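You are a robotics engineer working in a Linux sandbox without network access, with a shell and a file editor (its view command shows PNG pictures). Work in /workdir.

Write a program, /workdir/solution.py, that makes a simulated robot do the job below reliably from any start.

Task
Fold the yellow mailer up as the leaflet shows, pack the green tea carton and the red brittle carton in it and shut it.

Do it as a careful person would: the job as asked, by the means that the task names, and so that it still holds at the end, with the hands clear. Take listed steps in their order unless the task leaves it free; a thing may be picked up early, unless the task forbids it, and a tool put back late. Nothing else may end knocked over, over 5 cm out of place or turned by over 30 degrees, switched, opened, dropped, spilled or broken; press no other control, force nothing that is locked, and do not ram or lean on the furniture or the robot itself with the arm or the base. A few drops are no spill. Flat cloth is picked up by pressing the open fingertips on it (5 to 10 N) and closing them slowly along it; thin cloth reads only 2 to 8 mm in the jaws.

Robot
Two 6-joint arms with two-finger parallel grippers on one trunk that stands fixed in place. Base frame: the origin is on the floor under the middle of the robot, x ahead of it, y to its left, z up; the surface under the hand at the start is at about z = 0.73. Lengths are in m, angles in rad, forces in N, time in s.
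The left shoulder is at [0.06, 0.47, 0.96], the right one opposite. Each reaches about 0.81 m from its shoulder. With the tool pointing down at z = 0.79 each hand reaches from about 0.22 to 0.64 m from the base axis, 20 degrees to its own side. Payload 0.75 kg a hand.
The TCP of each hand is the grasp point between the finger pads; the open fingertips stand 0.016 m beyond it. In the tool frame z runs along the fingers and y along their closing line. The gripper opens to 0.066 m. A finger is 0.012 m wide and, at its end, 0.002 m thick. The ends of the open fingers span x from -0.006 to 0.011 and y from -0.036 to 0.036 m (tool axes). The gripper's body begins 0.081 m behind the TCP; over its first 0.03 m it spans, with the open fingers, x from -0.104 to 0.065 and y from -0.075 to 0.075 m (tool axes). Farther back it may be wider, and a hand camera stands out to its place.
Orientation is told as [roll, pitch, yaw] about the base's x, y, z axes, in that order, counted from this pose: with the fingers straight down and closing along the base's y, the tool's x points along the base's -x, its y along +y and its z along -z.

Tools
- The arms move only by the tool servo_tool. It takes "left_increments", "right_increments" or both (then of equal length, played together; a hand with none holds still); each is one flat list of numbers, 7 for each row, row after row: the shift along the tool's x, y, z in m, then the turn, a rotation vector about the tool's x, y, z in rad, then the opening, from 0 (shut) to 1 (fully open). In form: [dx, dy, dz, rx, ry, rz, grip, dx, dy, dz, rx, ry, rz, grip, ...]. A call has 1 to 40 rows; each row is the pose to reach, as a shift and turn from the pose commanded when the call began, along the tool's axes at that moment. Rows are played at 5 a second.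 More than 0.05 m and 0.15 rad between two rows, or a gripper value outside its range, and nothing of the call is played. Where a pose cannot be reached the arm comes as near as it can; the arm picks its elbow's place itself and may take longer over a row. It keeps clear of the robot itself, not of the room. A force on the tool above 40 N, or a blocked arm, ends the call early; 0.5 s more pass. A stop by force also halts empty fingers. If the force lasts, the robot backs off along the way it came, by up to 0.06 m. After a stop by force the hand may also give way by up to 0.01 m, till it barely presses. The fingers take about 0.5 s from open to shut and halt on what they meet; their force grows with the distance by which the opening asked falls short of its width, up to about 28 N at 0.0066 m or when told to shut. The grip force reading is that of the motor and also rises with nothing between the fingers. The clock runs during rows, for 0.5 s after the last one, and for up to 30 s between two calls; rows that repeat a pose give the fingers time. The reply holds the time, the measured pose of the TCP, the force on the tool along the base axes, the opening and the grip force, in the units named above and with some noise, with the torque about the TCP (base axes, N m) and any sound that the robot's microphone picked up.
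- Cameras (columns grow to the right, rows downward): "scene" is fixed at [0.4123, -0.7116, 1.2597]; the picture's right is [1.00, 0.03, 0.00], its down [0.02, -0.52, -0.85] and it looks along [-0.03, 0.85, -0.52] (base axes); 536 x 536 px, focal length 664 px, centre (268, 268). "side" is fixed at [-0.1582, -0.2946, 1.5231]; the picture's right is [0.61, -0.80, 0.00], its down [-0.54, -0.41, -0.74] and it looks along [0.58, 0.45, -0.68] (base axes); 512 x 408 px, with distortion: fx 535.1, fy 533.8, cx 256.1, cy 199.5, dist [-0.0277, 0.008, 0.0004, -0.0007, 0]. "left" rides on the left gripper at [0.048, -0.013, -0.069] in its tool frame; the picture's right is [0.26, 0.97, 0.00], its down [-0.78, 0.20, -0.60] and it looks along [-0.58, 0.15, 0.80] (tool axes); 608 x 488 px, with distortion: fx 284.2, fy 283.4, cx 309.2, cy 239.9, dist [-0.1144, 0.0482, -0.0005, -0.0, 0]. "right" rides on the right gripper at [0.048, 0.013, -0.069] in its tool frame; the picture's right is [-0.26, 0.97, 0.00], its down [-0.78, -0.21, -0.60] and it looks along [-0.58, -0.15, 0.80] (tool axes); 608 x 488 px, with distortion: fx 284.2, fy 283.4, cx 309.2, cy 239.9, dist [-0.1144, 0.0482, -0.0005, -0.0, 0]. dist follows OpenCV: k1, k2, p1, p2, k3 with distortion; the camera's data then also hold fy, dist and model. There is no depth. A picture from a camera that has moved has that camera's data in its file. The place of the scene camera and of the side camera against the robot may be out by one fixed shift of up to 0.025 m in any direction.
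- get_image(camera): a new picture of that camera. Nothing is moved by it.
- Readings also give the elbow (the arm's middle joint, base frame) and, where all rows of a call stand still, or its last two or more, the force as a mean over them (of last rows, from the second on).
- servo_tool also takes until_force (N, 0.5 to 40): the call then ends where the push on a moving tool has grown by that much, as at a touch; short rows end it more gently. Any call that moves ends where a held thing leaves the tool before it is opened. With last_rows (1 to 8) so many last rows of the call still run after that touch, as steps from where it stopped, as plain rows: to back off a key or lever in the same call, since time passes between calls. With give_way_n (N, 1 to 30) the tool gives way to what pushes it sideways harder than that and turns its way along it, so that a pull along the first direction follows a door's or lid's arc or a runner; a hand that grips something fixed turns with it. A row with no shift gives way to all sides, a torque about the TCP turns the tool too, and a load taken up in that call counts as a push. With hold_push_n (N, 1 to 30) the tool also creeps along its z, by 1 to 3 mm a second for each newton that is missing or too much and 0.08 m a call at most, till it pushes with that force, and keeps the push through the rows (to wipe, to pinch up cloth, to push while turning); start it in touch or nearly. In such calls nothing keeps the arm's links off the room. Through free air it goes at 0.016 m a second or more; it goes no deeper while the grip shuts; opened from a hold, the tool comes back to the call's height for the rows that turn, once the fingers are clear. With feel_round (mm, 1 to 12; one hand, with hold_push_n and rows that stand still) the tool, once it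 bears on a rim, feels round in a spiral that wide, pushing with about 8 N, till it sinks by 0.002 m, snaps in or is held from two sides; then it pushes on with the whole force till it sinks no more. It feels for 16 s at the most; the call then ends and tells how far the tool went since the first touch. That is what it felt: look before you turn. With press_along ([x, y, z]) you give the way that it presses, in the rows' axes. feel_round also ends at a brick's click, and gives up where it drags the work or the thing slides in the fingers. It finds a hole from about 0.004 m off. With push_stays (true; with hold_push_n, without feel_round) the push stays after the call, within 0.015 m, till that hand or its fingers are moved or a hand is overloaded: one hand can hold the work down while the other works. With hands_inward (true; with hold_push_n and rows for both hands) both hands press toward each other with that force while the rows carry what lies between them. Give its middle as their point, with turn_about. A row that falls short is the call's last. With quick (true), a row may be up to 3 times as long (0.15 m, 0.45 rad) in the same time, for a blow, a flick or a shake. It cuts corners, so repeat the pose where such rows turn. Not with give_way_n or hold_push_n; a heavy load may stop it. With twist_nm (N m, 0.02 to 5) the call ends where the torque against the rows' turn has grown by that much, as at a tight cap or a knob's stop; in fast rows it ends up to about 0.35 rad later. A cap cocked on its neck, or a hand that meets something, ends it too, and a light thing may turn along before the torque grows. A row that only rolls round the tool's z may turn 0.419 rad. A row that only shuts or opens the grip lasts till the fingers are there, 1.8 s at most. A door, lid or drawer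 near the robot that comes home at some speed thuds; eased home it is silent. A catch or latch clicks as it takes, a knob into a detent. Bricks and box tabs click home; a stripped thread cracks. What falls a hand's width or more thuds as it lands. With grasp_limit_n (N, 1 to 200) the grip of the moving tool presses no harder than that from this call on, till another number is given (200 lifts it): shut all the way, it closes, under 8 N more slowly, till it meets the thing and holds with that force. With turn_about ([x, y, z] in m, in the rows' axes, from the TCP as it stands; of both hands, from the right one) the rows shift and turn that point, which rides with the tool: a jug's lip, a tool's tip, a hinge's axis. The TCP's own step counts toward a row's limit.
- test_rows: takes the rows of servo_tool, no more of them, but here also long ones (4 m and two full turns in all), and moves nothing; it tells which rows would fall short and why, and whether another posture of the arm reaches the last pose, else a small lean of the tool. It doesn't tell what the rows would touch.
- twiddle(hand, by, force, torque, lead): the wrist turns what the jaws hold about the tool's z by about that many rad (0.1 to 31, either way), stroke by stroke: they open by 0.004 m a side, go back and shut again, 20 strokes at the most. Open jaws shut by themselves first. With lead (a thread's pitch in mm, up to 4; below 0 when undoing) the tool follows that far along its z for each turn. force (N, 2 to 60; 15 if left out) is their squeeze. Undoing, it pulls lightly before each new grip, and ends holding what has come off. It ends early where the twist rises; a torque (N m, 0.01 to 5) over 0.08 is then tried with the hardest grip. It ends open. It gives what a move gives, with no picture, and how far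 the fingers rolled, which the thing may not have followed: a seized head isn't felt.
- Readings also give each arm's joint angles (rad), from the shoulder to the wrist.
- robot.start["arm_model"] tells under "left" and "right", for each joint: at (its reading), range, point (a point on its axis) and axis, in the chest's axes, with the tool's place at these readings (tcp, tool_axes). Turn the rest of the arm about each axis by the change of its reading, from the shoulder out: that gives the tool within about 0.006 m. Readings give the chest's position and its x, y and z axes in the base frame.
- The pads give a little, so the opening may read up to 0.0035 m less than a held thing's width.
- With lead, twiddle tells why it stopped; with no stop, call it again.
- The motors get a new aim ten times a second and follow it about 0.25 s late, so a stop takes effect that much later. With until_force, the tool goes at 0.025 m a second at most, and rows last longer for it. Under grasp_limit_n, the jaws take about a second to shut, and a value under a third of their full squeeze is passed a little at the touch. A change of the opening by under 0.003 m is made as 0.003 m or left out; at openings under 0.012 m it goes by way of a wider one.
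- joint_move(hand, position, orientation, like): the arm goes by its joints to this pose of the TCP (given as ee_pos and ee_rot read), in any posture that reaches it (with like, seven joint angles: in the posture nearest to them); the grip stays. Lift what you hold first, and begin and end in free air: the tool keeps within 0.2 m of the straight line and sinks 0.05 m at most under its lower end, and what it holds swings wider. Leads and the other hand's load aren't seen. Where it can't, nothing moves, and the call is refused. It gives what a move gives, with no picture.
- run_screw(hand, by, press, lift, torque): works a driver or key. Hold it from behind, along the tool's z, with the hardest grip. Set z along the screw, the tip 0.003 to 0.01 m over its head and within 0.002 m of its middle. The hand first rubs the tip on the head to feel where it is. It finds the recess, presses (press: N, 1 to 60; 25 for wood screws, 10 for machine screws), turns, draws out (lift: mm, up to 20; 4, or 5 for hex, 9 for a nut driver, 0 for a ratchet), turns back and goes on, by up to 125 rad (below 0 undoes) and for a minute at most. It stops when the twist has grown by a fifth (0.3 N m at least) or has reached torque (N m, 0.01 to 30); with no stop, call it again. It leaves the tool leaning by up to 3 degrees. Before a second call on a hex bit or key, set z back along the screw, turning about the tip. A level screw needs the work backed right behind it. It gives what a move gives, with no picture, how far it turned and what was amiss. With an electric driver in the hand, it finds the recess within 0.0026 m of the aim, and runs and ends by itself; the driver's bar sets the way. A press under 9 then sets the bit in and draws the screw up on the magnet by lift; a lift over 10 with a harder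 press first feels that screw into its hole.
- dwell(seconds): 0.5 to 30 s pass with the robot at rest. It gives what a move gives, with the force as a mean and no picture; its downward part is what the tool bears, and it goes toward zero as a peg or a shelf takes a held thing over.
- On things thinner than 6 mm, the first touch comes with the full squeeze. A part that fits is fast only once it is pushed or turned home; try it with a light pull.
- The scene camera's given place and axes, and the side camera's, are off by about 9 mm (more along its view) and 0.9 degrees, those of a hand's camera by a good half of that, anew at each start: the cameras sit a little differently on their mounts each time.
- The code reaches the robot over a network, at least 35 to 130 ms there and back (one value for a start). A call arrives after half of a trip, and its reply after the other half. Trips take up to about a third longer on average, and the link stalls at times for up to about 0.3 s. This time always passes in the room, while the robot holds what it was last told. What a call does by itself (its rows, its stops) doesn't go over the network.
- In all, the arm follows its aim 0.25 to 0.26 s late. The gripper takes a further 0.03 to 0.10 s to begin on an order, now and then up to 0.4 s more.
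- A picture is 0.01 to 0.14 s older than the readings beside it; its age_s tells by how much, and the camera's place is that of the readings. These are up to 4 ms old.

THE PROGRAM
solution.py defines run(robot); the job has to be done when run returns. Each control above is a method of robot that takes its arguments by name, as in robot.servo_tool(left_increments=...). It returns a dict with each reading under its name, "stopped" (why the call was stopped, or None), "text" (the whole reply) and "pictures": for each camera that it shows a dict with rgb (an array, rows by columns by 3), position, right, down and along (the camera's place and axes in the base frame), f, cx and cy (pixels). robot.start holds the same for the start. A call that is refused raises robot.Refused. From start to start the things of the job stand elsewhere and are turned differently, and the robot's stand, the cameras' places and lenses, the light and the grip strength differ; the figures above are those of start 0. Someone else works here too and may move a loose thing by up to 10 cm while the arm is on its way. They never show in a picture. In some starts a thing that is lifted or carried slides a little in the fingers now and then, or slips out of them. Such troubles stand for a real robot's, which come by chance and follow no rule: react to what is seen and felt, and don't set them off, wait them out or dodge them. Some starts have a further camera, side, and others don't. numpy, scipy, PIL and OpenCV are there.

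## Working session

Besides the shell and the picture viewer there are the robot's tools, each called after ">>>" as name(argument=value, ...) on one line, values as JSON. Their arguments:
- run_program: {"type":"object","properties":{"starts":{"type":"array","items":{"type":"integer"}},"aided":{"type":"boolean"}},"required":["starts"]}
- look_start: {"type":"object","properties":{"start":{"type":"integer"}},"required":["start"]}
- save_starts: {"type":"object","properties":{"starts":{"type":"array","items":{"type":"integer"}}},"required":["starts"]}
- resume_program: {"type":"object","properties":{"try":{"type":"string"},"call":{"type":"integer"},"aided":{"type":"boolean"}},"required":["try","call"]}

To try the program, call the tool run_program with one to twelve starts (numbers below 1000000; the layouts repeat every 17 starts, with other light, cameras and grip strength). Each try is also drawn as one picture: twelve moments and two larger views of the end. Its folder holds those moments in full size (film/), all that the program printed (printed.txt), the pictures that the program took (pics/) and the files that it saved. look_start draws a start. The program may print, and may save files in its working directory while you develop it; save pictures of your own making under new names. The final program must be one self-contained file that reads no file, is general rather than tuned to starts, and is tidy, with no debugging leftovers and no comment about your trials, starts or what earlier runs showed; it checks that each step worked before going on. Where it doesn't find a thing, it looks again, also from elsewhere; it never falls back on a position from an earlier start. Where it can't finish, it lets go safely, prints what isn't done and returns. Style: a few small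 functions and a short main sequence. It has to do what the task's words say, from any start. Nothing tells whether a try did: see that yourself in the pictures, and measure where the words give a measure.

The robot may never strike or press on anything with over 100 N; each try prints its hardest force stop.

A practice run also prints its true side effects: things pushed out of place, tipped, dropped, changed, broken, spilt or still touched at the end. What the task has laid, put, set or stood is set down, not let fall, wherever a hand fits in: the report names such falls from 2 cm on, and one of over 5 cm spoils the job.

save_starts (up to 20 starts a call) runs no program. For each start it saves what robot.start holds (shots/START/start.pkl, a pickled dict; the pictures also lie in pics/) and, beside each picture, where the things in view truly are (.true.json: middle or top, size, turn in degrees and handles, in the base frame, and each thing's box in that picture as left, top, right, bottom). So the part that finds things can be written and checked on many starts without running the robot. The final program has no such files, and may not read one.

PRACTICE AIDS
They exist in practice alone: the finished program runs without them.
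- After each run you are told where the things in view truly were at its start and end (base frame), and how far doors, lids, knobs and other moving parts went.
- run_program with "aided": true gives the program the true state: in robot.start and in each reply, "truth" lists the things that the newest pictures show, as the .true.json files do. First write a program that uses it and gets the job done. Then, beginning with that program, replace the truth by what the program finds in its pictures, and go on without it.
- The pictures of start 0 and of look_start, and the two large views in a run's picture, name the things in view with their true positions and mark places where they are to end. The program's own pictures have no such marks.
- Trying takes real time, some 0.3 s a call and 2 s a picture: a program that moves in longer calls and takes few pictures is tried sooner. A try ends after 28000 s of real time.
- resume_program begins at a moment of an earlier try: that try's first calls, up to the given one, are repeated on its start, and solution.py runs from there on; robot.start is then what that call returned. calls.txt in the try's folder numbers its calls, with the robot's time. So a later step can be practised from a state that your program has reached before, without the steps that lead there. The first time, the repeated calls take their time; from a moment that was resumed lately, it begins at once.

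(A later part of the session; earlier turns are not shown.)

```bash
cd /workdir && cat p/d_cell.py p/f_fold.py
```

```text
# ---------------------------------------------------------------- the cell

class Cell:
    """The robot and what is known of the mailer."""

    clicks = 0

    def __init__(self, robot):
        self.robot, self.reply = robot, robot.start
        self.arms = {side: Arm(robot.start, side) for side in SIDES}
        self.place, self.angles = None, dict.fromkeys(CREASES, 0.)
        self.fixed = {name: camera_pose(picture) for name, picture in robot.start['pictures'].items() if name not in SIDES}

    def view(self, camera, doubt=(0.002, 0.005)):
        picture = self.robot.get_image(camera=camera)['pictures'][camera]
        frame = self.fixed[camera] if camera in self.fixed else self.arms[camera].where() @ self.arms[camera].mount
        return View(picture, frame, doubt)

    def frames(self, **changes):
        return panel_frames(self.place, {**self.angles, **changes})

    def move(self, carrying=False, options=None, **keys):
        """Takes one hand or both through their keys."""
        routes = {side: self.arms[side].route(way) for side, way in keys.items()}
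        while any(routes.values()):
            count = min(40, max(map(len, routes.values())))
            rows = {side: (route + route[-1:] * count)[:count] for side, route in routes.items() if route}
            numbers = {side + '_increments': self.arms[side].increments(rows[side]) for side in rows}
            self.reply = self.robot.servo_tool(**numbers, **(options or {}))
            for arm in self.arms.values():
                arm.read(self.reply)
            self.clicks += self.reply['text'].count('click')
            stop = self.reply['stopped']
            if 'out of reach' in self.reply['text']: print('OUT OF REACH')
            if stop:
                for arm in self.arms.values():
                    arm.restart()
                if carrying or 'left the tool' not in stop:
                    raise Trouble(stop)
                count = int(re.search(r'row (\d+)', self.reply['text']).group(1))
            routes = {side: routes[side][count:] for side in rows}
            if stop:
                routes = {side: self.arms[side].rejoin(route or rows[side][-1:]) for side, route in routes.items()}


# ---------------------------------------------------------------- calibration

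FLAT = dict.fromkeys(CREASES, 0.)
RIGID = np.full(6 + len(CREASES), 1e-6)
NARROWING = (0.02, 0.014, 0.01, 0.006, 0.004, 0.0025, 0.0015, 0.0015)
CALIBRATION_POSES = (((0.02, 0.14, 0.19), -80, 25, 180), ((0, 0.13, 0.09), -90, 35, 115), ((0.04, 0.14, 0.08), -85, 45, -130),
                     ((-0.01, 0.15, 0.11), -140, 20, -155), ((0.06, 0.14, 0.07), -100, 62, -100), ((0.02, 0.15, 0.11), -75, 18, 140))
Sighting = namedtuple('Sighting', 'side joints camera weights')


def place_camera(view, place, search):
    """The pose of a view's camera in the frame of the flat blank, and the weights of its errors."""
    starts = [place] + ([seek([view], FLAT)] if search else [])
    best = max((fit([view], start, FLAT, RIGID, NARROWING) for start in starts), key=lambda found: found.score)
    if best.score < 15 or best.share < 0.5:
        raise Trouble('the flat mailer is not seen clearly')
    spread = np.linalg.inv(best.information[-6:, -6:]) + np.diag(np.repeat([0.0004, 0.002], 3) ** 2)
    return inv(best.place) @ best.cameras[0], np.linalg.cholesky(np.linalg.inv(spread)).T


def adjust_arms(cell, sightings, mounts, place):
    """Finds the joint offsets, the camera mounts and the blank's place that explain the sightings."""
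    spread = np.r_[np.tile([.015, .015, .015, .05, .04, .05, .004, .004, .009, .008, .008, .008], 2), .03, .03, .05]

    def misses(scaled):
        values = scaled * spread
        for (side, arm), own in zip(cell.arms.items(), values[:24].reshape(2, 12)):
            arm.offsets, arm.mount = own[:6], mounts[side] @ pose(own[6:9], exp(own[9:]))
        cell.place = moved(place, np.r_[values[24:26], 0, 0, 0, values[26]])
        return np.concatenate([scaled] + [
            weights @ gap(cell.arms[side].forward(joints + cell.arms[side].offsets) @ cell.arms[side].mount, cell.place @ camera)
            for side, joints, camera, weights in sightings])
    before = {side: arm.offsets for side, arm in cell.arms.items()}
    left_over = misses(least_squares(misses, np.zeros(len(spread)), loss='soft_l1', f_scale=2).x)[len(spread):]
    for side, arm in cell.arms.items():
        arm.goal = arm.goal + arm.offsets - before[side]
    return np.sqrt(np.mean(left_over.reshape(-1, 6) ** 2, axis=1))


def calibrate(cell):
    """Looks at the flat blank from several poses to learn where the hands truly are. Gives the views."""
    mounts = {side: arm.mount for side, arm in cell.arms.items()}
    place = cell.place = seek([cell.view(camera) for camera in (*cell.fixed, *SIDES)], FLAT)
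    middle = pose([np.clip(place[0, 3], 0.32, 0.36), np.clip(place[1, 3], 0.08, 0.13), TABLE])
    sightings, views = [], []
    for number, (tip, *posture) in enumerate(CALIBRATION_POSES):
        cell.move(**{side: [key(side, middle, np.array(tip) * 1000, *posture, grip=1, step=None)] for side in SIDES})
        for side, arm in cell.arms.items():
            view = cell.view(side, (0.012, 0.05) if number < 2 else (0.005, 0.02))
            try:
                sightings.append(Sighting(side, arm.joints, *place_camera(view, cell.place, number < 2)))
                views.append(view)
            except Trouble:
                print('no sighting', number, side); continue
        misfit = adjust_arms(cell, sightings, mounts, place)
    print('misfit', misfit.round(1))
    for name in list(cell.fixed):
        try:
            cell.fixed[name] = cell.place @ place_camera(cell.view(name, (0.015, 0.015)), cell.place, True)[0]
        except Trouble:
            del cell.fixed[name]; print('dropped', name)
    for view, sighting in zip(views, sightings):
        view.frame = cell.place @ sighting.camera
    return views


# ---------------------------------------------------------------- keeping track of the mailer

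def recognise(views, place, angles, loose):
    """Fits the mailer to the views; the loose creases may have any angle."""
    doubt = np.r_[0.02, 0.02, 0.0005, 0.003, 0.003, 0.1, np.radians([1 + min(5, abs(angles[name]) / 3) for name in CREASES])]
    found = fit(views, place, angles, doubt, NARROWING, loose)
    if found.share < 0.6:
        starts = [seek(views, angles)]
        found = max([found] + [fit(views, start, angles, doubt, NARROWING, loose) for start in starts], key=lambda one: one.score)
    if not loose:
        return found
    angles = dict(found.angles)
    for number, crease in enumerate(loose):
        def support(degrees):
            frames = panel_frames(found.place, {**angles, crease: degrees})
            known = {name: frames[name] for name in NAMES if not set(lineage(name)) & set(loose[number + 1:])}
            return rate(views, found.cameras, known, 0.004)[0]
        angles[crease] = max(range(-12, 121, 4), key=support)
        doubt[6 + CREASES.index(crease)] = 0.1
    return fit(views, found.place, angles, doubt, NARROWING[3:])


def survey(cell, side, *loose):
    """Looks where the mailer is, as this side's hand sees it above all, and how its creases are bent."""
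    views = [cell.view(side, (0.001, 0.004)), cell.view(OTHER[side], (0.0025, 0.006))]
    views += [cell.view(name, (0.003, 0.001)) for name in cell.fixed]
    found = recognise(views, cell.place, cell.angles, loose); logged(cell, views, loose, found)
    if found.score < 15:
        raise Trouble('the mailer is not seen clearly')
    cell.place, cell.angles = on_table(*found.place[:2, 3], heading(found.place)), found.angles


# ---------------------------------------------------------------- folding

UP = np.array([0., 0., 1.])
LIGHT, GENTLE, FIRM = ({'grasp_limit_n': force} for force in (4, 7, 200))


def swung(panel, point, angles):
    """Where a point of the flat blank (mm) lies in the mailer's frame at these crease angles."""
    return apply(panel_frames(np.eye(4), angles)[panel], np.array(point) / 1000) * 1000


def away(cell, side, distance=0.06):
    """Keys that ease a hand's push and draw it straight back along its fingers."""
    arm = cell.arms[side]
    here = arm.forward(arm.goal)
    return [Key(here @ pose((0, 0, -back)), arm.grip, np.zeros(3), 0.03) for back in (0, distance)]


def shifted(cell, side, shift, step=30):
    """A key that shifts a hand (mm, along the base axes) and eases its push."""
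    arm = cell.arms[side]
    return Key(pose(np.array(shift) / 1000) @ arm.forward(arm.goal), arm.grip, np.zeros(3), step / 1000)


def press(cell, side, x, y, toward, lean, spin, grip=0., force=22):
    """Keys that hold the blank down with the fingertips."""
    def at(height, **more):
        return key(side, cell.place, (x, y + (height - BOARD) * np.tan(np.radians(lean)) / 2, height), toward, lean, spin, grip, **more)
    return [at(90, step=None), at(12, step=30), at(BOARD, step=5), at(BOARD, push=-UP * force)]


def drag(cell, target):
    """Slides the blank over the table under the fingertips of both hands."""
    here = cell.place

    def tip(side, place, height):
        spots = [np.array([x, SIDES[side] * y, height]) / 1000 for x, y in ((0, 130), (85, 120), (185, 115))]
        return apply(place, next(spot for spot in spots if apply(here, spot)[0] > max(0.275, here[0, 3] - 0.045)))

    def at(side, place, height, push=(0, 0, 0), step=12):
        return key(side, pose(tip(side, place, height)), (0, 0, 0), -90, 25 if side == 'left' else 42, 180, push=push, step=step)
    cell.move(**{side: [at(side, here, 90, step=None)] for side in SIDES})
    ways = {side: [at(side, here, 14, step=38), at(side, here, BOARD, step=4), at(side, here, BOARD, -UP * 7)] for side in SIDES}
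    for side, way in ways.items():
        shift = (tip(side, target, 0) - tip(side, here, 0)) * (1, SIDES[side], 1)
        pull = 2.5 * shift / max(np.linalg.norm(shift), 0.01) - UP * 7
        for part in np.linspace(0, 1, 13)[1:]:
            change = part * gap(target, here)
            way.append(at(side, pose(here[:3, 3] + change[:3], exp(change[3:]) @ here[:3, :3]), BOARD, pull, 30))
        way += [way[-1], at(side, target, BOARD, -UP * 4), at(side, target, BOARD), at(side, target, 90, step=30)]
    cell.move(**ways)
    cell.place = target
    survey(cell, 'left')


def pry(cell, flap, edge, toward, force, angle=48):
    """Bends a flat flap up by pushing on its cut edge with one left fingertip, along the flap."""
    out = -np.array([np.cos(np.radians(toward)), np.sin(np.radians(toward)), 0])
    edge = np.array([*edge, 0.])
    length = (edge - (*PANELS[flap].hinge, 0)) @ out
    hinge = edge - length * out

    def at(tip, push=(0, 0, 0), step=5, lean=4):
        return key('left', cell.place, tip, toward, lean, 180, 1, 1, push, step)

    def arc(degrees, share=1., beyond=1):
        along = out * np.cos(np.radians(degrees)) + UP * np.sin(np.radians(degrees))
        return at(hinge + along * (length + beyond), -along * force * share, 5 if beyond == 1 else 15, np.interp(degrees, (0, 50), (4, 12)))
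    cell.move(left=[at(edge + out * 12 + UP * 70, step=None)])
    survey(cell, 'left')
    way = [at(edge + out * 12 + UP * 4, step=20), at(edge + out * 5, step=3), at(edge + out, -out * 2 - UP, 2), at(edge + out, -out * force - UP)]
    cell.move(left=way + [arc(degrees) for degrees in range(0, angle + 1, 4)]); say(cell, 'pried', 'left')
    cell.move(left=[arc(angle, 0.5), arc(angle, 0), arc(angle, 0, 30)])
    survey(cell, 'left', flap)


def push_front_wall(cell, angle, wait):
    slope = np.array([np.sin(np.radians(16.5)), 0, -np.cos(np.radians(16.5))])

    def at(wall, shift=(0, 0, 0), force=0., step=12):
        hinge, along = np.array([-56.5, -15, 1]), np.array([-np.cos(np.radians(wall)), 0, np.sin(np.radians(wall))])
        tip = hinge + along * 64.5 + np.interp(wall, (50, 74), (9, 17)) * (slope if wall < 74 else -along) + shift
        frame = cell.place @ pose(tip / 1000) @ about((-1, 0, 0), np.interp(wall, (60, 110), (0, 15)))
        return key('left', frame, (0, 0, 0), 0, 12, 180, 1, 1, -along * force, step)
    now = cell.angles['front wall']
    way = [at(now, (-14, 0, 30), step=20), at(now, (-12, 0, 0)), at(now, step=4)]
    way += [at(wall, force=np.interp(wall, (40, 60), (3, 0)), step=7) for wall in np.linspace(now, 74, 9)]
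    way += [at(wall) for wall in np.linspace(74, angle, 7)[1:]] + [at(angle)] * 5 * wait
    cell.move(left=way); say(cell, 'over', 'left')
    cell.move(left=[at(wall, step=20) for wall in np.linspace(angle, 74, 5)] + [at(74, (-5, 0, 55), step=25)])


def swing_lid(cell, angle, wait):
    def at(wall, y, lean, z=0., lid=None, step=14):
        angles = {'back wall': wall, 'lid': min(10, wall / 4) if lid is None else lid}
        frame = cell.place @ pose(swung('lid', (160, y, z), angles) / 1000) @ about((0, -1, 0), min(1.2 * wall, 78))
        return key('left', frame, (0, 0, 0), -95, lean, 180, 1, 1, step=step)
    way = [at(0, 175, 55, 50, step=None), at(0, 152, 55, 3), at(0, 104, 55, 2.5, step=8), at(10, 92, 62, step=8), at(22, 80, 74), at(38, 70, 86)]
    way += [at(wall, 70, 88) for wall in np.linspace(38, angle, 8)[1:]] + [at(angle, 70, 88)] * 5 * wait
    cell.move(left=way); say(cell, 'swung', 'left')
    way = [at(wall, 70, 88, -10, 0, 25) for wall in np.linspace(angle, angle / 2, 4)]
    cell.move(left=way + [at(angle / 2, 175, 88, -15, 0, step=30)])


def behind_lid(cell, wall, gap=2., y=68, step=14):
    """A key with the shut left fingers behind the back wall."""
    tip = swung('back wall', (np.interp(wall, (90, 130), (144, 112)), y, -gap), {'back wall': wall})
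    toward, lean = np.interp(wall, (60, 100), (-100, -117)), np.interp(wall, (100, 160), (82, 48))
    return key('left', cell.place, tip, toward, lean, -108, step=step)


def beside(cell, side, spin=180):
    return key(side, cell.place, (0, 180, 130), -90, 40, spin, step=None)


def reach_behind_lid(cell):
    now = cell.angles['back wall']
    return [beside(cell, 'left', -140), behind_lid(cell, now + 10, 30, 200, step=None),
            behind_lid(cell, now, 18, 170, step=30), behind_lid(cell, now, 14, step=20)]


def crease_front_wall(cell, tilt, twist):
    """Holds the flat front wall down and lifts the rest by the left wing, so that the wall's crease takes a set.

    The wing, which was bent to get under the lid, is bent back meanwhile.
    """
    def at(tilt, wing, grip=0., y=100, step=14):
        frames = panel_frames(about((0, -1, 0), tilt, (*PANELS['front wall'].hinge, 0)), {**cell.angles, 'left lid wing': wing})
        return key('left', cell.place @ frames['left lid wing'], (178, y, BOARD / 2), -97, 90, 180, grip, step=step)
    now = cell.angles['left lid wing']
    cell.move(right=press(cell, 'right', -84, 60, -88, 45, -90, force=20))
    way = [beside(cell, 'left'), at(0, now, 1, 165, None), at(0, now, 1, step=20)] + [at(0, now, grip) for grip in (0.6, 0.3, 0, 0, 0)]
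    way += [at(part * tilt, now * (1 - part)) for part in np.linspace(0, 1, 8)[1:]] + [at(tilt, -twist / 2)] + [at(tilt, -twist)] * 8
    cell.move(left=way); say(cell, 'tilted', 'left')
    way = [at(part * tilt, 0, step=22) for part in np.linspace(1, 0, 5)] + [at(0, 0, grip) for grip in (0.4, 0.8, 0.8)]
    cell.move(left=way + [at(0, 0, 0.8, 165, 25), beside(cell, 'left')])
    cell.move(right=away(cell, 'right', 0.1))


def push_back_wall(cell, angle, wait):
    now = cell.angles['back wall']
    way = reach_behind_lid(cell) + [behind_lid(cell, wall) for wall in np.linspace(now, angle, 12)] + [behind_lid(cell, angle)] * 5 * wait
    cell.move(left=way); say(cell, 'over', 'left')
    way = [behind_lid(cell, wall, step=22) for wall in np.linspace(angle, angle / 2, 6)]
    cell.move(left=way + [behind_lid(cell, angle / 2, 12, 180, step=30), beside(cell, 'left')])


def pinch_front_wall(cell, side, height=0., grip=0., force=12., **more):
    return key(side, cell.place, (-56.5, 42, 42 + height), -90, 32, -90, grip, push=-UP * force, **more)


def take_front_wall(cell, side):
    return [pinch_front_wall(cell, side, 60, 0.7, 0, step=None), pinch_front_wall(cell, side, 0, 0.7, 0, step=20),
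            *[pinch_front_wall(cell, side, 0, grip, 0) for grip in (0.3, 0, 0, 0)], pinch_front_wall(cell, side)]


def leave_front_wall(cell, side):
    return [pinch_front_wall(cell, side, 0, grip, 0) for grip in (0, 0.3, 0.6, 0.6)] + [pinch_front_wall(cell, side, 60, 0.6, 0, step=25)]


def pinch_back_wall(cell, side, wall, back=0., grip=0., force=0., **more):
    frame = cell.place @ about((0, -1, 0), wall - 90, (56.5, 0, BOARD / 2))
    held = key(side, frame, (56.5, 74, 49), -90, 68, -90, grip, push=-UP * force, **more)
    return held._replace(pose=held.pose @ pose((0, 0, -back / 1000)))


def take_back_wall(cell, side):
    """Keys that pinch the back wall past its flat ear and stand it upright."""
    now = cell.angles['back wall']
    way = [pinch_back_wall(cell, side, now, 85, 0.8, step=None), pinch_back_wall(cell, side, now, 0, 0.8, step=20)]
    way += [pinch_back_wall(cell, side, now, 0, grip) for grip in (0.4, 0, 0, 0)]
    return way + [pinch_back_wall(cell, side, wall) for wall in np.linspace(now, 87, 4)] + [pinch_back_wall(cell, side, 87, force=12)]


def leave_back_wall(cell, side):
    return [pinch_back_wall(cell, side, 86, 0, grip) for grip in (0, 0.3, 0.7, 0.7)] + [pinch_back_wall(cell, side, 86, 85, 0.7, step=25)]


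def push_ear(cell, side, end, angle, wait):
    wall, ear, sign = end + ' wall', f'left {end} ear', 1 if end == 'back' else -1
    height, lean, spin = (12, 53, 180) if end == 'back' else (22, 54, -110)

    def at(turn, z=0., step=10, shift=(0, 0, 0)):
        tip = swung(ear, (sign * (56.5 + height), 132, z), {wall: cell.angles[wall], ear: turn})
        return key(side, cell.place, tip + shift, -90 + sign * np.interp(turn, (60, 150), (0, 14 if end == 'back' else 5)), lean, spin, step=step)
    now = cell.angles[f'{side} {end} ear']
    way = [at(now, -18, None, (0, 60, 70)), at(now, -18, 30, (0, 25, 0)), at(now, -18, 15)]
    way += [at(turn, np.interp(turn, (0, 90, 150), (-6, -1, -4))) for turn in np.linspace(now, angle, 11)[1:]]
    cell.move(**{side: way + way[-1:] * 5 * wait}); say(cell, 'ear over', side)
    way = [at(turn, -3, 18) for turn in np.linspace(angle, angle / 2, 5)]
    cell.move(**{side: way + [at(angle / 2, -3, 35, (0, 90, 60))]})


def chain_point(outer, top, reach, z=0.):
    angles = {'left outer wall': outer, 'left wall top': top / 2, 'left inner wall': top / 2}
    return swung('left inner wall', (0, 165 + reach, z), angles)


def raise_side(cell, side, wait):
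    other, sign = OTHER[side], SIDES[side]

    def at(tip, step=14):
        return key(side, cell.place, tip + np.array([-12, 0, 0]), -90, 50, 180, 1, 1, step=step)

    def holding(degrees, aside, force=0):
        held = pinch_front_wall(cell, other, force=force)
        change = pose((0, -sign * aside / 1000, degrees / 1000)) @ about((sign, 0, 0), degrees, (0, -sign * 93, 0))
        return held._replace(pose=cell.place @ change @ inv(cell.place) @ held.pose, step=0.007)
    cell.move(**{other: [holding(0, 0), holding(6, 0), holding(6, 40)], side: [at((0, 208, 70), None)]})
    cell.move(**{side: [at((0, 208, 4)), at((0, 192, 4), 10)]}); say(cell, 'lifted', side)
    cell.move(**{other: [holding(6, 0), holding(0, 0), holding(0, 0, 12)]}); say(cell, 'down', side)
    way = [at(chain_point(outer, np.interp(outer, (0, 90), (10, 30)), 24)) for outer in np.linspace(0, 90, 10)]
    way += [at(chain_point(92, 45, 22))] * 5 * wait
    cell.move(**{side: way}); say(cell, 'up', side)
    rest = chain_point(45, 15, 22, -12)
    cell.move(**{side: [at(chain_point(70, 30, 22), 20), at(rest, 20), at(rest + (0, 75, 25), 25)]})


def roll_side(cell, side):
    """Rolls the raised side over the ears with one finger, backs it with the other and squeezes its tabs to the slots."""
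    def jaws(tip, grip=1., **more):
        frame = cell.place @ pose(np.array([2, SIDES[side] * tip[1], tip[2]]) / 1000) @ about((0, -1, 0), 26)
        return key(side, frame, (0, 0, 0), -90, 0, 180, grip, -1, **{'step': 9, **more})

    def astride(grip, z=12):
        return jaws((0, 95 - max(66 * grip, 5), z), grip)
    way = [jaws((0, 205, 130), step=None), jaws((0, 215, 55), step=25), jaws((0, 150, 68), step=14), jaws((0, 100, 82), step=12), jaws((0, 78, 88))]
    for turn in np.linspace(50, 158, 12):
        tip = chain_point(90, turn, np.interp(turn, (50, 90, 140, 158), (32, 50, 54, 61)), -1)
        way.append(jaws(tip, min(1, (np.interp(turn, (95, 125), (120, 97)) - tip[1]) / 66)))
    cell.move(**{side: way + [astride(grip) for grip in (0.42, 0.35, 0.28)]})
    clicks = cell.clicks
    for _ in range(3):
        cell.move(options=FIRM, **{side: [astride(grip) for grip in (0.2, 0.1, 0, 0, 0)]}); say(cell, 'squeeze', side)
        cell.move(options=LIGHT, **{side: [astride(0)] * 3}); say(cell, 'light', side)
        cell.move(**{side: [astride(0)._replace(push=-UP * force) for force in (8, 14, 20, 20, 10, 0)]}); say(cell, 'slid', side)
        if cell.clicks > clicks:
            break
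    cell.move(options=FIRM, **{side: [astride(grip) for grip in (0.25, 0.4, 0.4)] + [astride(0.4, 85)._replace(step=0.02)]}); say(cell, 'out', side)
    way = [jaws((0, 86, 82), 0)] * 3 + [jaws((0, 86, 67), 0, step=4)] + [jaws((0, 86, 67), 0, push=-UP * 20)] * 3
    cell.move(**{side: way + [jaws((0, 86, 67), 0), jaws((0, 86, 125), 0, step=20)]}); say(cell, 'seated', side)


def bring(cell, target):
    """Drags the blank until it lies at the target."""
    for _ in range(4):
        drag(cell, target)
        miss = np.abs(gap(cell.place, target))
        if miss[:2].max() < 0.008 and miss[5] < 0.05:
            return
    raise Trouble('the mailer does not slide into place')


def slide_box(cell, side, target):
    """Slides the box, which the hand holds by its front wall, to the target."""
    ease = pinch_front_wall(cell, side, force=0)
    cell.place = target
    cell.move(**{side: [ease, pinch_front_wall(cell, side, force=0)]})
```

```bash
cd /workdir && cat p/g_pack.py p/x13.py p/x14.py; cat runs/043_start9/log.txt; ls runs/043_start9 runs/043_start9/film runs/043_start9/pics; cat mkp
```

```text
# ---------------------------------------------------------------- the cartons

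HAND = np.array([(x, y, 16 - height) for x, half, height in ((28, 75, 97), (-28, 75, 97), (65, 25, 85), (-112, 22, 115), (-112, 22, 155))
                 for y in (half, -half)]) / 1000
PARKING = {'right': on_table(0.56, -0.135, 0), 'left': on_table(0.42, 0.5, 0)}
LOOKOUTS = {'right': ((0.42, -0.15), (0.3, -0.08), (0.52, -0.05)), 'left': ((0.4, 0.45), (0.3, 0.5), (0.5, 0.3))}
HALF_TURN = about((0, 0, 1), 180)


def room_for(hand):
    """How far the hand's body stays from the robot's own front and from the things to the right."""
    points = apply(hand.pose, HAND)
    above = np.maximum(points[:, 2] - TABLE - 0.1, 0) * 2
    return min(np.min(points[:, 0] - 0.16), np.min(0.64 - points[:, 0]), np.min(points[:, 1] + 0.25 + above), 0.05)


def locate(cell, carton):
    """Where a carton lies on the table; the hand goes looking for it where no camera shows it."""
    side = carton.side
    for spot in (None, *LOOKOUTS[side]):
        if spot:
            cell.move(**{side: [key(side, pose((*spot, TABLE)), (0, 0, 170), -10, 20, 180, 1, step=None)]})
        place = find_carton([cell.view(camera) for camera in (side, *cell.fixed)], carton)
        if place is not None:
            return place
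    raise Trouble(f'the {carton.name} is not in sight')


def hold_on(carton, place, height=0., grip=0., **more):
    """A key with the fingers across the carton, leaning along it."""
    return key(carton.side, place, (0, 0, 7 + height), 0, 14 if carton.side == 'right' else 0, -90, grip, **more)


def best_grasp(cell, carton, place, targets):
    """Chooses how the hand is turned on the carton, and which way round to put it down."""
    arm = cell.arms[carton.side]
    for tilts in ((0,), (9, -9), (16, -16)):
        found = []
        for end, tilt, target in product((np.eye(4), HALF_TURN), tilts, targets):
            turn = end @ about((1, 0, 0), tilt, (0, 0, 7))
            keys = [hold_on(carton, place @ turn, 100, step=None), hold_on(carton, place @ turn, -5, step=40),
                    hold_on(carton, target, 80, step=40), hold_on(carton, target, step=40)]
            with suppress(Trouble):
                found.append((room_for(keys[1]) - len(arm.route(keys)) * 1e-4, turn, target))
        if found:
            return max(found, key=lambda option: option[0])[1:]
    raise Trouble(f'the {carton.name} is out of reach')


def pick_up(cell, carton, targets):
    """Grasps a carton on the table. Gives the frame of the grasp and the target that suits it."""
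    side, place, opened = carton.side, locate(cell, carton), (carton.size[1] + 0.017) / OPENING
    for _ in range(4):
        turn, target = best_grasp(cell, carton, place, targets)
        cell.move(**{side: [hold_on(carton, place @ turn, 100, 1, step=None), hold_on(carton, place @ turn, 70, 1, step=25)]})
        seen = find_carton([cell.view(side)], carton)
        seen = locate(cell, carton) if seen is None else seen
        seen = seen if seen[:3, 0] @ place[:3, 0] > 0 else seen @ HALF_TURN
        change, place = np.abs(gap(seen, place)), seen
        if change[:2].max() < 0.02 and change[5] < 0.15:
            break
    place = place @ turn
    cell.move(**{side: [hold_on(carton, place, 25, opened, step=20), hold_on(carton, place, 0, opened, step=8)]})
    cell.move(options=GENTLE, **{side: [hold_on(carton, place)] * 7}); say(cell, 'gripped', side); sayc(cell, carton, place)
    if abs(cell.arms[side].width - carton.size[1] + 0.001) > 0.005:
        raise Trouble(f'the {carton.name} is not in the fingers')
    return place, target


def carry(cell, carton, place, target, over=()):
    """Carries the held carton to the target, low or by way of some places; sets it down and lets go."""
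    side, opened = carton.side, (carton.size[1] + 0.007) / OPENING
    way = [hold_on(carton, place, 15, step=10)] + [hold_on(carton, pose(spot, target[:3, :3]), step=25) for spot in over]
    cell.move(True, **{side: way + [hold_on(carton, target, 15, step=20)]})
    cell.move(True, **{side: [hold_on(carton, target, 6, step=8), hold_on(carton, target, step=4, push=-UP * 2)]}); say(cell, 'set', side)
    out = hold_on(carton, pose(over[-1], target[:3, :3]) if len(over) else target, 30 if len(over) else 100, opened, step=25)
    cell.move(options=FIRM, **{side: [hold_on(carton, target, 0, opened)] * 3 + [hold_on(carton, target, 20, opened, step=10), out]})
    sayc(cell, carton, target)


def in_the_way(carton, place):
    corners = carton_corners(carton, place)
    if carton.side == 'left':
        return corners[:, 1].min() < 0.39
    return corners[:, 0].min() < 0.49 or corners[:, 1].max() > -0.08


def park(cell, carton):
    """Puts a carton aside if it lies where the blank or the hands will pass."""
    if in_the_way(carton, locate(cell, carton)):
        spot = PARKING[carton.side]
        carry(cell, carton, *pick_up(cell, carton, [spot, spot @ HALF_TURN]))


def pack(cell, carton, level):
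    spot, sign = cell.place @ pose((-0.007, 0, level), exp((0, 0, np.pi / 2))), SIDES[carton.side]
    over = apply(cell.place, [(-0.02, sign * 0.175, 0.015), (-0.02, sign * 0.175, 0.085), (-0.018, 0, 0.085)])
    carry(cell, carton, *pick_up(cell, carton, [spot] if carton.side == 'right' else [spot, spot @ HALF_TURN]), over)
    cell.move(**{carton.side: [shifted(cell, carton.side, (0, sign * 160, 0))]})
def expect(cell, **angles):
    full = {short(n): n for n in CREASES}
    for k, v in angles.items(): cell.angles[full[k]] = v
def s_drag(cell, x=.38):
    cell.move(right=away(cell, 'right', .12))
    drag(cell, on_table(x, 0.12, 0))
def s_crease(cell):
    crease_front_wall(cell, 45, 25); expect(cell, LLW=0, FW=18)
    cell.move(left=[key('left', cell.place, (-120, 25, 100), 0, 4, 180, 1, 1, step=None)])
    survey(cell, 'left', 'front wall'); keep(cell, 'creased')
def s_front(cell):
    cell.move(right=press(cell, 'right', 28, 75, -95, 47, -90)); say(cell, 'hold', 'right')
    for angle in (156, 162):
        push_front_wall(cell, angle, 5); expect(cell, FW=86, LFE=-5, RFE=-5); survey(cell, 'left')
        if cell.angles['front wall'] >= 85: break
    keep(cell, 'front')
def s_back(cell):
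    cell.move(right=away(cell, 'right', .12) + press(cell, 'right', 5, 170, -90, 45, -90, 1)); say(cell, 'hold', 'right')
    push_back_wall(cell, 156, 5); expect(cell, BW=86, LBE=-5, RBE=-5); survey(cell, 'left'); keep(cell, 'walls')
def s_ears(cell, side):
    o = OTHER[side]; S = side[0].upper()
    if side == 'right': cell.move(right=leave_back_wall(cell, 'right') + [beside(cell, 'right')]); say(cell, 'let go')
    cell.move(**{o: away(cell, o, .1) + take_front_wall(cell, o)}); say(cell, 'pinch', o)
    for end in ('back', 'front'): push_ear(cell, side, end, 155 if end == 'back' else 158, 4); say(cell, end, side); 'hits' in globals() and hits()
    expect(cell, **{S+'FE': 88, S+'BE': 88}); survey(cell, side); keep(cell, side + '_ears')
def s_raise(cell, side):
    S = side[0].upper()
    raise_side(cell, side, 3); expect(cell, **{S+'OW': 48, S+'WT': 5, S+'IW': 5}); survey(cell, side); keep(cell, side + '_raised')
def s_roll(cell, side):
    S = side[0].upper()
    if side == 'left':
        cell.move(right=leave_front_wall(cell, 'right') + [beside(cell, 'right', -90)]); survey(cell, 'right', 'back wall')
        cell.move(right=take_back_wall(cell, 'right')); say(cell, 'back held', 'right'); H()
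    roll_side(cell, side); expect(cell, **{S+'OW': 90, S+'WT': 90, S+'IW': 90}); survey(cell, side); keep(cell, side + '_done')
def s_open(cell):
    far = max(apply(cell.place, np.pad(np.array(panel.outline) / 1000, ((0, 0), (0, 1))))[:, 0].max() for panel in PANELS.values())
    for c in CARTONS: park(cell, c)
    bring(cell, on_table(np.clip(far - 0.29, 0.31, 0.33), 0.12, 0))
    cell.move(right=press(cell, 'right', 180, 115, -60, 38, 90)); say(cell, 'hold', 'right')
    for force in (8, 11, 14):
        pry(cell, 'left lid wing', (187, 138), -90, force)
        if cell.angles['left lid wing'] > 8: break
    cell.move(right=away(cell, 'right') + press(cell, 'right', -22, 75, -80, 45, -90)); say(cell, 'hold', 'right')
    for _ in range(3):
        swing_lid(cell, 100, 4); survey(cell, 'left', 'back wall', 'left lid wing')
        if cell.angles['back wall'] > 25: break
    cell.move(right=away(cell, 'right', .12)); bring(cell, on_table(.385, 0.12, 0)); keep(cell, 'lid')
def s_pack(cell):
    cell.move(right=[key('right', cell.place, (0, 260, 170), -90, 30, 180, step=None)])
    slide_box(cell, 'left', on_table(.385, .04, 0)); cell.move(left=leave_front_wall(cell, 'left') + [beside(cell, 'left')]); survey(cell, 'left'); keep(cell, 'box')
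    pack(cell, CARTONS[1], .0026); cell.move(left=[beside(cell, 'left')]); survey(cell, 'right'); pack(cell, CARTONS[0], .0216); cell.move(right=[beside(cell, 'right', -90)]); survey(cell, 'left'); keep(cell, 'packed')
def H(): 'hits' in globals() and hits()
def H(): 'hits' in globals() and hits()
def go(cell):
    expect(cell, FW=0, LFE=0, RFE=0); cell.move(right=away(cell, 'right', .1))
    s_crease(cell); H(); s_front(cell); H(); s_back(cell); H()
    for side in SIDES: s_ears(cell, side); s_raise(cell, side); H(); s_roll(cell, side); H()
def run(robot):
    quiet(); go(back(robot, '/workdir/runs/033_start9/front.state'))
254 t507 lid held err -1,1,2 w2 F -3,-2,3 | 370,58 3 | FW 89 BW 89 LFE? 90 LBE? 90 LOW? 90 LWT 80 LIW? 99 RFE 90 RBE 90 ROW 90 RWT 94 RIW 86
255 t512 tuck err 14,6,8 w65 F 6,0,8 | 369,59 10 | BW 91 lid 8.6 TF 8.4
258 t521 wing err 10,9,-1 w11 F -3,8,2 | 361,49 12 | lid -1.1 TF 1.3 LLW 7.7 RLW 2.8
260 t530 wing err -3,2,2 w12 F -8,-6,3 | 327,67 -1 | lid 1.3 LLW 3.7
261 t533 wings free  | 310,69 2 | 
266   SEE 95 0.50 314,69,3 moved -59,12,0 vs 4,0,0 lid 5(1) TF 50(1) LWT 89(80) LIW 95(99) LLW 89(4) RFE 75(90) RBE 77(90) RWT 102(94) RLW 98(1)
STATE wings at call 266
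267 t540 backed err 3,1,5 w0 F 8,6,-2 | 302,112 8 | 
268 t546 half err 4,0,2 w53 F 1,0,3 | 259,104 -12 | lid 57 LWT 87 LLW -13 RLW -4.1
269 t548 in err 9,-1,9 w43 F 0,4,13 | 260,104 -12 | lid 72 LLW -23 RLW -14
270 t551 down err 21,-4,19 w65 F -1,10,18 | 250,106 -12 | TF -2.4
271 t556 pressed err 21,-4,19 w65 F 1,6,23 | 250,106 -12 | 
272 t559 off err 2,3,-1 w66 F -5,6,0 | 243,112 -7 | lid 42 LLW -3.2 RLW -1.3
273 t562 clear  | 243,112 -7 | 
278 t562 peek  | 243,112 -7 | LIW 92
runs/043_start9:
calls.txt
film
film.png
log.txt
pics
printed.txt
solution.py
survey266.pkl
wings.state

runs/043_start9/film:
00_303s.png
01_322s.png
02_344s.png
03_384s.png
04_408s.png
05_433s.png
06_457s.png
07_485s.png
08_512s.png
09_567s.png
10_567s.png
11_567s.png

runs/043_start9/pics:
295_side.json
295_side.png
306_left.json
306_left.png
307_right.json
307_right.png
308_scene.json
308_scene.png
309_side.json
309_side.png
319_scene.json
319_scene.png
320_side.json
320_side.png
321_left.json
321_left.png
322_right.json
322_right.png
#!/bin/bash
cd /workdir; cat p/[a-w]_*.py p/dev.py "$@" > solution.py; python3 -m py_compile solution.py; date
```

```bash
cd /workdir && cat p/c_see.py
```

```text
# ---------------------------------------------------------------- seeing the mailer

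NAMES = list(PANELS)
Edges = namedtuple('Edges', 'panel points outward joins')
Fit = namedtuple('Fit', 'score share place angles cameras information')


def lineage(name):
    return lineage(PANELS[name].parent) + [name] if name else []


def sides_of(outline):
    """Start, end and outward normal of each side of an outline."""
    starts = np.array(outline, float)
    ends = np.roll(starts, -1, axis=0)
    turning = np.sign(np.sum(starts[:, 0] * ends[:, 1] - starts[:, 1] * ends[:, 0]))
    return starts, ends, unit(ends - starts)[:, ::-1] * (turning, -turning)


def make_edges(spacing=4):
    """Points along the panels' outlines and the floor's slots, with the panel that each is joined to."""
    slots = [[(a * 18, b * 84.3), (a * 41.3, b * 84.3), (a * 41.3, b * 89.2), (a * 18, b * 89.2)]
             for a in (1, -1) for b in (1, -1)]
    loops = [(index, panel.outline, 1) for index, panel in enumerate(PANELS.values())] + [(0, slot, -1) for slot in slots]
    found = []
    for index, outline, sign in loops:
        for start, end, normal in zip(*sides_of(outline)):
            count = int(np.linalg.norm(end - start) / spacing)
            for point in start + np.outer((np.arange(count) + 0.5) / max(count, 1), end - start):
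                beyond = [other for other, panel in enumerate(PANELS.values())
                          if cv2.pointPolygonTest(np.float32(panel.outline), tuple(point + 0.7 * normal), False) > 0]
                joins = -2 if sign < 0 else beyond[0] if beyond else -1
                found.append((index, np.r_[point, BOARD / 2] / 1000, np.r_[sign * normal, 0], joins))
    return Edges(*map(np.array, zip(*found)))


EDGES = make_edges()
HULLS = [sides_of(cv2.convexHull(np.float32(panel.outline))[:, 0] / 1000) for panel in PANELS.values()]
HANGS_ON = np.array([[crease in lineage(name) for crease in CREASES] for name in NAMES])


def first_hit(frames, eye, points):
    """Along the ray to each point: how far behind the point the first panel lies, and which it is."""
    parts = np.full((len(NAMES), len(points)), np.inf)
    for name, frame in frames.items():
        index = NAMES.index(name)
        starts, _, normals = HULLS[index]
        origin, rays = apply(inv(frame), eye), (points - eye) @ frame[:3, :3]
        part = (BOARD / 2000 - origin[2]) / (rays[:, 2] + 1e-12)
        spots = origin[:2] + part[:, None] * rays[:, :2]
        inside = (spots @ normals.T < np.sum(starts * normals, axis=1)).all(axis=1) & (part > 0)
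        parts[index, inside] = part[inside]
    behind = (parts.min(axis=0) - 1) * np.linalg.norm(points - eye, axis=1)
    return behind, np.where(np.isfinite(behind), parts.argmin(axis=0), -3)


def disc(radius):
    return cv2.getStructuringElement(cv2.MORPH_ELLIPSE, (2 * radius + 1, 2 * radius + 1))


class View:
    """A picture, what its pixels show, the pose of its camera and the doubt in that pose."""

    def __init__(self, picture, frame, doubt):
        self.frame, self.doubt = frame, np.repeat(doubt, 3)
        self.focal = np.array([picture['f'], picture.get('fy', picture['f'])])
        self.centre, self.distortion = np.array([picture['cx'], picture['cy']]), picture.get('dist', [0] * 5)
        rgb = np.float32(picture['rgb'])
        smooth = cv2.GaussianBlur(rgb, (0, 0), 1.2)
        self.red, self.green, self.blue = np.moveaxis(smooth / (smooth.sum(axis=2, keepdims=True) + 12), 2, 0)
        self.yellow = (self.green - self.blue > 0.17) & (self.red > self.green - 0.06)
        grey = np.uint8((np.abs(self.red - self.blue) < 0.11) & (np.abs(self.red - self.green) < 0.1))
        self.hidden = cv2.dilate(cv2.morphologyEx(grey, cv2.MORPH_OPEN, disc(5)), disc(4)) > 0
        yellowness = cv2.GaussianBlur(rgb[..., 1] - rgb[..., 2], (0, 0), 0.8)
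        weight = cv2.dilate(np.uint8(self.yellow), disc(2)) * ~self.hidden / (cv2.dilate(yellowness, disc(3)).clip(0) + 15)
        self.slopes = np.dstack([cv2.Sobel(yellowness, -1, *way) / 4 * weight for way in ((1, 0), (0, 1))])

    def project(self, points, frame=None):
        """Pixels of points in the base frame; far outside the picture for those not ahead of the camera."""
        local = apply(inv(self.frame if frame is None else frame), points)
        flat = local[..., :2] / np.maximum(local[..., 2:], 1e-4)
        square = np.sum(flat ** 2, axis=-1, keepdims=True).clip(0, 4)
        k1, k2, p1, p2, _ = self.distortion
        flat = flat * (1 + k1 * square + k2 * square ** 2 + 2 * flat.clip(-2, 2) @ [[p2], [p1]]) + square * [p2, p1]
        return (flat * self.focal + self.centre).clip(-9000, 9000)

    def sample(self, image, pixels, outside=0):
        pixels = np.float32(pixels)
        return cv2.remap(np.float32(image) if image.dtype == bool else image, pixels.reshape(-1, *pixels.shape[-2:]),
                         None, cv2.INTER_LINEAR, borderValue=outside).reshape(*pixels.shape[:-1], *image.shape[2:])

    def outline(self, frames, camera):
        """The mailer's edges that the camera should show: panel, place, outward direction and more."""
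        eye = camera[:3, 3]
        edges = Edges(*(column[np.isin(EDGES.panel, [NAMES.index(name) for name in frames])] for column in EDGES))
        every = np.array([frames.get(name, np.zeros((4, 4))) for name in NAMES])
        stack = every[edges.panel]
        points = np.einsum('nij,nj->ni', stack[:, :3, :3], edges.points) + stack[:, :3, 3]
        outward, faces = np.einsum('nij,nj->ni', stack[:, :3, :3], edges.outward), stack[:, :3, 2]
        rays, along = unit(points - eye), np.cross(faces, outward)
        across, facing = unit(np.cross(along, rays)), np.sum(faces * rays, axis=1)
        across *= np.sign(np.sum(across * outward, axis=1))[:, None]
        behind, met = first_hit(frames, eye, points + 0.0035 * across)
        crease = edges.joins >= 0
        shown = (first_hit(frames, eye, points - 0.0015 * outward)[0] > -0.002) & (np.abs(facing) > 0.1)
        shown &= (edges.joins == -2) | (behind > 0.003)
        shown &= ~crease | (facing * np.sum(every[edges.joins, :3, 2] * rays, axis=1) < 0)
        points = points + BOARD / 2000 * np.where(crease[:, None], across, -np.sign(facing)[:, None] * faces)
        either = (met >= 0) & (edges.joins != -2) & (crease | (np.sum(outward * rays, axis=1) > -0.2))
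        shown &= self.sample(self.hidden, self.project(points, camera), 1) < 0.1
        return [column[shown] for column in (edges.panel, points, across, along, either)]

    def match(self, frames, camera, reach):
        """Seeks each edge within reach (m) in the picture.

        Gives the panels, the points, how the pixel miss changes as a point moves, the miss, the pixels
        per metre, each edge's weight and how clearly it was found.
        """
        panels, points, across, along, either = self.outline(frames, camera)
        if not len(points):
            return panels, points, points, *np.zeros((4, 0))
        pixels = self.project(points, camera)
        change = np.stack([self.project(points + step, camera) - pixels for step in np.eye(3) * 1e-4], axis=2) / 1e-4
        tangent = np.einsum('nij,nj->ni', change, along)
        normal = unit(tangent)[:, ::-1] * (1, -1)
        scale = np.einsum('ni,nij,nj->n', normal, change, across)
        normal, scale = normal * np.sign(scale)[:, None], np.abs(scale)
        window = np.clip(reach * scale, 1.5, 45)[:, None]
        steps = np.arange(-1.3 * window.max() - 1, 1.3 * window.max() + 1, 0.6)
        slopes = self.sample(self.slopes, pixels[:, None] + steps[:, None] * normal[:, None])
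        drop = -np.sum(slopes * normal[:, None], axis=2)
        drop = np.where(either[:, None], np.abs(drop), drop.clip(0)) * (drop / (np.linalg.norm(slopes, axis=2) + 1e-6)) ** 6
        peaks = (drop >= np.roll(drop, 1, axis=1)) & (drop >= np.roll(drop, -1, axis=1))
        clear = peaks * np.clip((drop - 0.03) / np.where(either, 0.08, 0.2)[:, None], 0, 1) * np.exp(-(steps / window) ** 2)
        best, rows = (clear * (1 + drop)).argmax(axis=1).clip(1, len(steps) - 2), np.arange(len(points))
        before, peak, after = (drop[rows, best + side] for side in (-1, 0, 1))
        miss = steps[best] + 0.3 * np.clip((before - after) / np.minimum(before - 2 * peak + after, -1e-6), -1, 1)
        weight = np.minimum(1, np.linalg.norm(tangent, axis=1) * 0.004 / 6)
        return panels, points, np.einsum('ni,nij->nj', normal, change), miss, scale, weight, clear[rows, best]


def rate(views, cameras, frames, reach):
    """How well the pictures bear out the mailer's edges, and the share of them that is found."""
    matches = [view.match(frames, camera, reach) for view, camera in zip(views, cameras)]
    found, sought = sum(match[5] @ match[6] for match in matches), sum(match[5].sum() for match in matches)
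    return found - 0.3 * sought, found / (sought + 5)


def fit(views, place, angles, doubt, reaches, unknown=()):
    """Fits the mailer's place, its creases and the cameras' poses to the edges in the views.

    The doubt is that of the place (6 numbers) and of the creases; panels on unknown creases are left out.
    """
    spread = np.concatenate([doubt] + [view.doubt for view in views])
    state, first = np.zeros(len(spread)), len(doubt)

    def model():
        bent = {name: angles[name] + np.degrees(change) for name, change in zip(CREASES, state[6:])}
        frames = panel_frames(moved(place, state[:6]), bent)
        cameras = [moved(view.frame, change) for view, change in zip(views, state[first:].reshape(-1, 6))]
        return bent, frames, {name: frames[name] for name in NAMES if not set(lineage(name)) & set(unknown)}, cameras
    for reach in reaches:
        _, frames, known, cameras = model()
        hinges = np.array([apply(frames[name], np.r_[PANELS[name].hinge, BOARD / 2] / 1000) for name in CREASES])
        axes = np.array([frames[name][:3, :3] @ PANELS[name].axis for name in CREASES])
        blocks = []
        for index, (view, camera) in enumerate(zip(views, cameras)):
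            panels, points, sense, miss, scale, weight, clear = view.match(known, camera, reach)
            rows = np.zeros((len(points), len(state)))
            rows[:, :6] = np.c_[sense, np.cross(points - frames['floor'][:3, 3], sense)]
            rows[:, 6:first] = np.einsum('ni,nci->nc', sense, np.cross(axes, points[:, None] - hinges)) * HANGS_ON[panels]
            rows[:, first + 6 * index:][:, :6] = -np.c_[sense, np.cross(points - camera[:3, 3], sense)]
            noise = np.hypot(0.4, scale * reach / 4)
            blocks.append((rows / noise[:, None], miss / noise, weight * np.sqrt(clear) / 3))
        rows, misses, weights = (np.concatenate(column) for column in zip(*blocks))
        change = np.zeros(len(state))
        for _ in range(6):
            weighted = rows.T * weights / (1 + (misses - rows @ change) ** 2)
            information = weighted @ rows + np.diag(spread ** -2.)
            change = np.linalg.solve(information, weighted @ misses - state / spread ** 2)
        state += change
    bent, frames, known, cameras = model()
    score, share = rate(views, cameras, known, 0.002)
    return Fit(score - np.sum((state / spread) ** 2) / 2, share, frames['floor'], bent, cameras, information)


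def seek(views, angles):
    """The place on the table at which the mailer, folded as it is, covers the most yellow."""
    lattice = np.mgrid[-117:290:18, -225:226:18].reshape(2, -1).T
    points = []
    for name, frame in panel_frames(np.eye(4), angles).items():
        starts, _, normals = HULLS[NAMES.index(name)]
        inside = (lattice / 1000 @ normals.T < np.sum(starts * normals, axis=1)).all(axis=1)
        points += list(apply(frame, np.pad(lattice[inside] / 1000, ((0, 0), (0, 1)))))
    votes = [np.float32(2 * view.yellow - 1) * ~view.hidden for view in views]
    best = (0, 0.36, 0.14, 0)
    for shifts, turns in ((np.linspace(-0.18, 0.18, 19), np.arange(-90, 91, 10)), (np.linspace(-0.02, 0.02, 9), np.arange(-10, 11, 2))):
        spots = np.array([(best[1] + x, best[2] + y, 0) for x in shifts for y in shifts])
        found = []
        for degrees in best[3] + turns:
            spread = spots[:, None] + apply(on_table(0, 0, degrees), points)
            cover = sum(view.sample(vote, view.project(spread)).mean(axis=1) for view, vote in zip(views, votes))
            found.append((cover.max(), *spots[cover.argmax(), :2], degrees))
        best = max(found)
    if best[0] < 0.1:
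        raise Trouble('the mailer is not in sight')
    return on_table(*best[1:])


# ---------------------------------------------------------------- seeing the table and the cartons

GRID_STEP = 0.003
GRID = np.mgrid[0.1:0.85:GRID_STEP, -0.35:0.75:GRID_STEP].transpose(1, 2, 0)
Carton = namedtuple('Carton', 'name side size')
CARTONS = (Carton('red brittle carton', 'right', np.array([0.110, 0.042, 0.017])),
           Carton('green tea carton', 'left', np.array([0.105, 0.044, 0.019])))


def from_above(view, mask, height=0.):
    """A mask of the picture, laid out over the grid at a height above the table."""
    return view.sample(mask, view.project(np.dstack([GRID, np.full(GRID.shape[:2], TABLE + height)]))) > 0.5


def carton_mask(view, carton):
    if carton.name.startswith('red'):
        mask = view.red - 2 * view.green + view.blue > 0.24
    else:
        mask = (view.green - view.red > 0.13) & (view.green > view.blue - 0.02)
    return cv2.morphologyEx(np.uint8(mask), cv2.MORPH_OPEN, disc(1))


def free_table(views, place):
    """The grid's cells that some view shows as bare table, or as covered by a carton or the blank alone."""
    free = np.zeros(GRID.shape[:2], np.uint8)
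    for view in views:
        wood = ~view.hidden & ~view.yellow & (view.red - view.blue > 0.11) & (view.red - view.green > 0.04)
        free |= from_above(view, wood | (carton_mask(view, CARTONS[0]) | carton_mask(view, CARTONS[1])).astype(bool))
    for panel in PANELS.values():
        corners = apply(place, np.pad(np.array(panel.outline) / 1000, ((0, 0), (0, 1))))[:, :2]
        cv2.fillPoly(free, [np.int32((corners - GRID[0, 0]) / GRID_STEP)[:, ::-1]], 1)
    return cv2.morphologyEx(free, cv2.MORPH_CLOSE, disc(2))


def carton_corners(carton, place):
    return apply(place, np.mgrid[-0.5:1, -0.5:1, 0:2].reshape(3, -1).T * carton.size)


def fit_carton(view, carton, mask, place):
    """Fits the carton's silhouette to the patch of its colour. Gives the mean miss (m) and the place."""
    corners = view.project(carton_corners(carton, place))
    near = cv2.fillConvexPoly(np.zeros_like(mask), cv2.convexHull(np.int32(corners)), 1)
    count, labels = cv2.connectedComponents(mask)
    pixels = np.argwhere(np.isin(labels, np.unique(labels[(near & mask) > 0])))[:, ::-1]
    if len(pixels) < 40:
        return np.inf, place
    ways = np.array([(np.cos(turn), np.sin(turn)) for turn in np.linspace(0, 2 * np.pi, 48, endpoint=False)])
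    outermost = pixels[(pixels @ ways.T).argmax(axis=0)]
    cut_off = view.sample(view.hidden, outermost + 3 * ways, 1) > 0.5
    scale = view.focal[0] / np.linalg.norm(place[:3, 3] - view.frame[:3, 3])

    def misses(change):
        model = view.project(carton_corners(carton, moved(place, np.r_[change[:2], 0, 0, 0, change[2]])))
        miss = (np.sum(outermost * ways, axis=1) + 0.5 - (model @ ways.T).max(axis=0)) / scale
        return np.where(cut_off, miss.clip(0), miss)
    change = least_squares(misses, np.zeros(3), x_scale=(1, 1, 20), loss='soft_l1', f_scale=0.001).x
    miss = np.abs(misses(change)).mean() + 0.006 * cut_off.mean() + 0.7 / scale
    return miss, moved(place, np.r_[change[:2], 0, 0, 0, change[2]])


def find_carton(views, carton, height=0.):
    """The carton's place (the middle of its underside) if it lies flat at this height, else None."""
    found = [(0.008, None)]
    for view in views:
        mask = carton_mask(view, carton)
        plan = cv2.morphologyEx(np.uint8(from_above(view, mask > 0, height + carton.size[2] / 2)), cv2.MORPH_CLOSE, disc(3))
        for contour in cv2.findContours(plan, cv2.RETR_EXTERNAL, cv2.CHAIN_APPROX_SIMPLE)[0]:
            middle, (width, length), degrees = cv2.minAreaRect(contour[..., ::-1].copy())
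            if 0.06 < max(width, length) * GRID_STEP < 0.17 and 0.025 < min(width, length) * GRID_STEP < 0.1:
                start = on_table(*GRID[0, 0] + np.array(middle) * GRID_STEP, degrees + 90 * (length > width))
                found.append(fit_carton(view, carton, mask, pose((0, 0, height)) @ start))
    return min(found, key=lambda candidate: candidate[0])[1]
```

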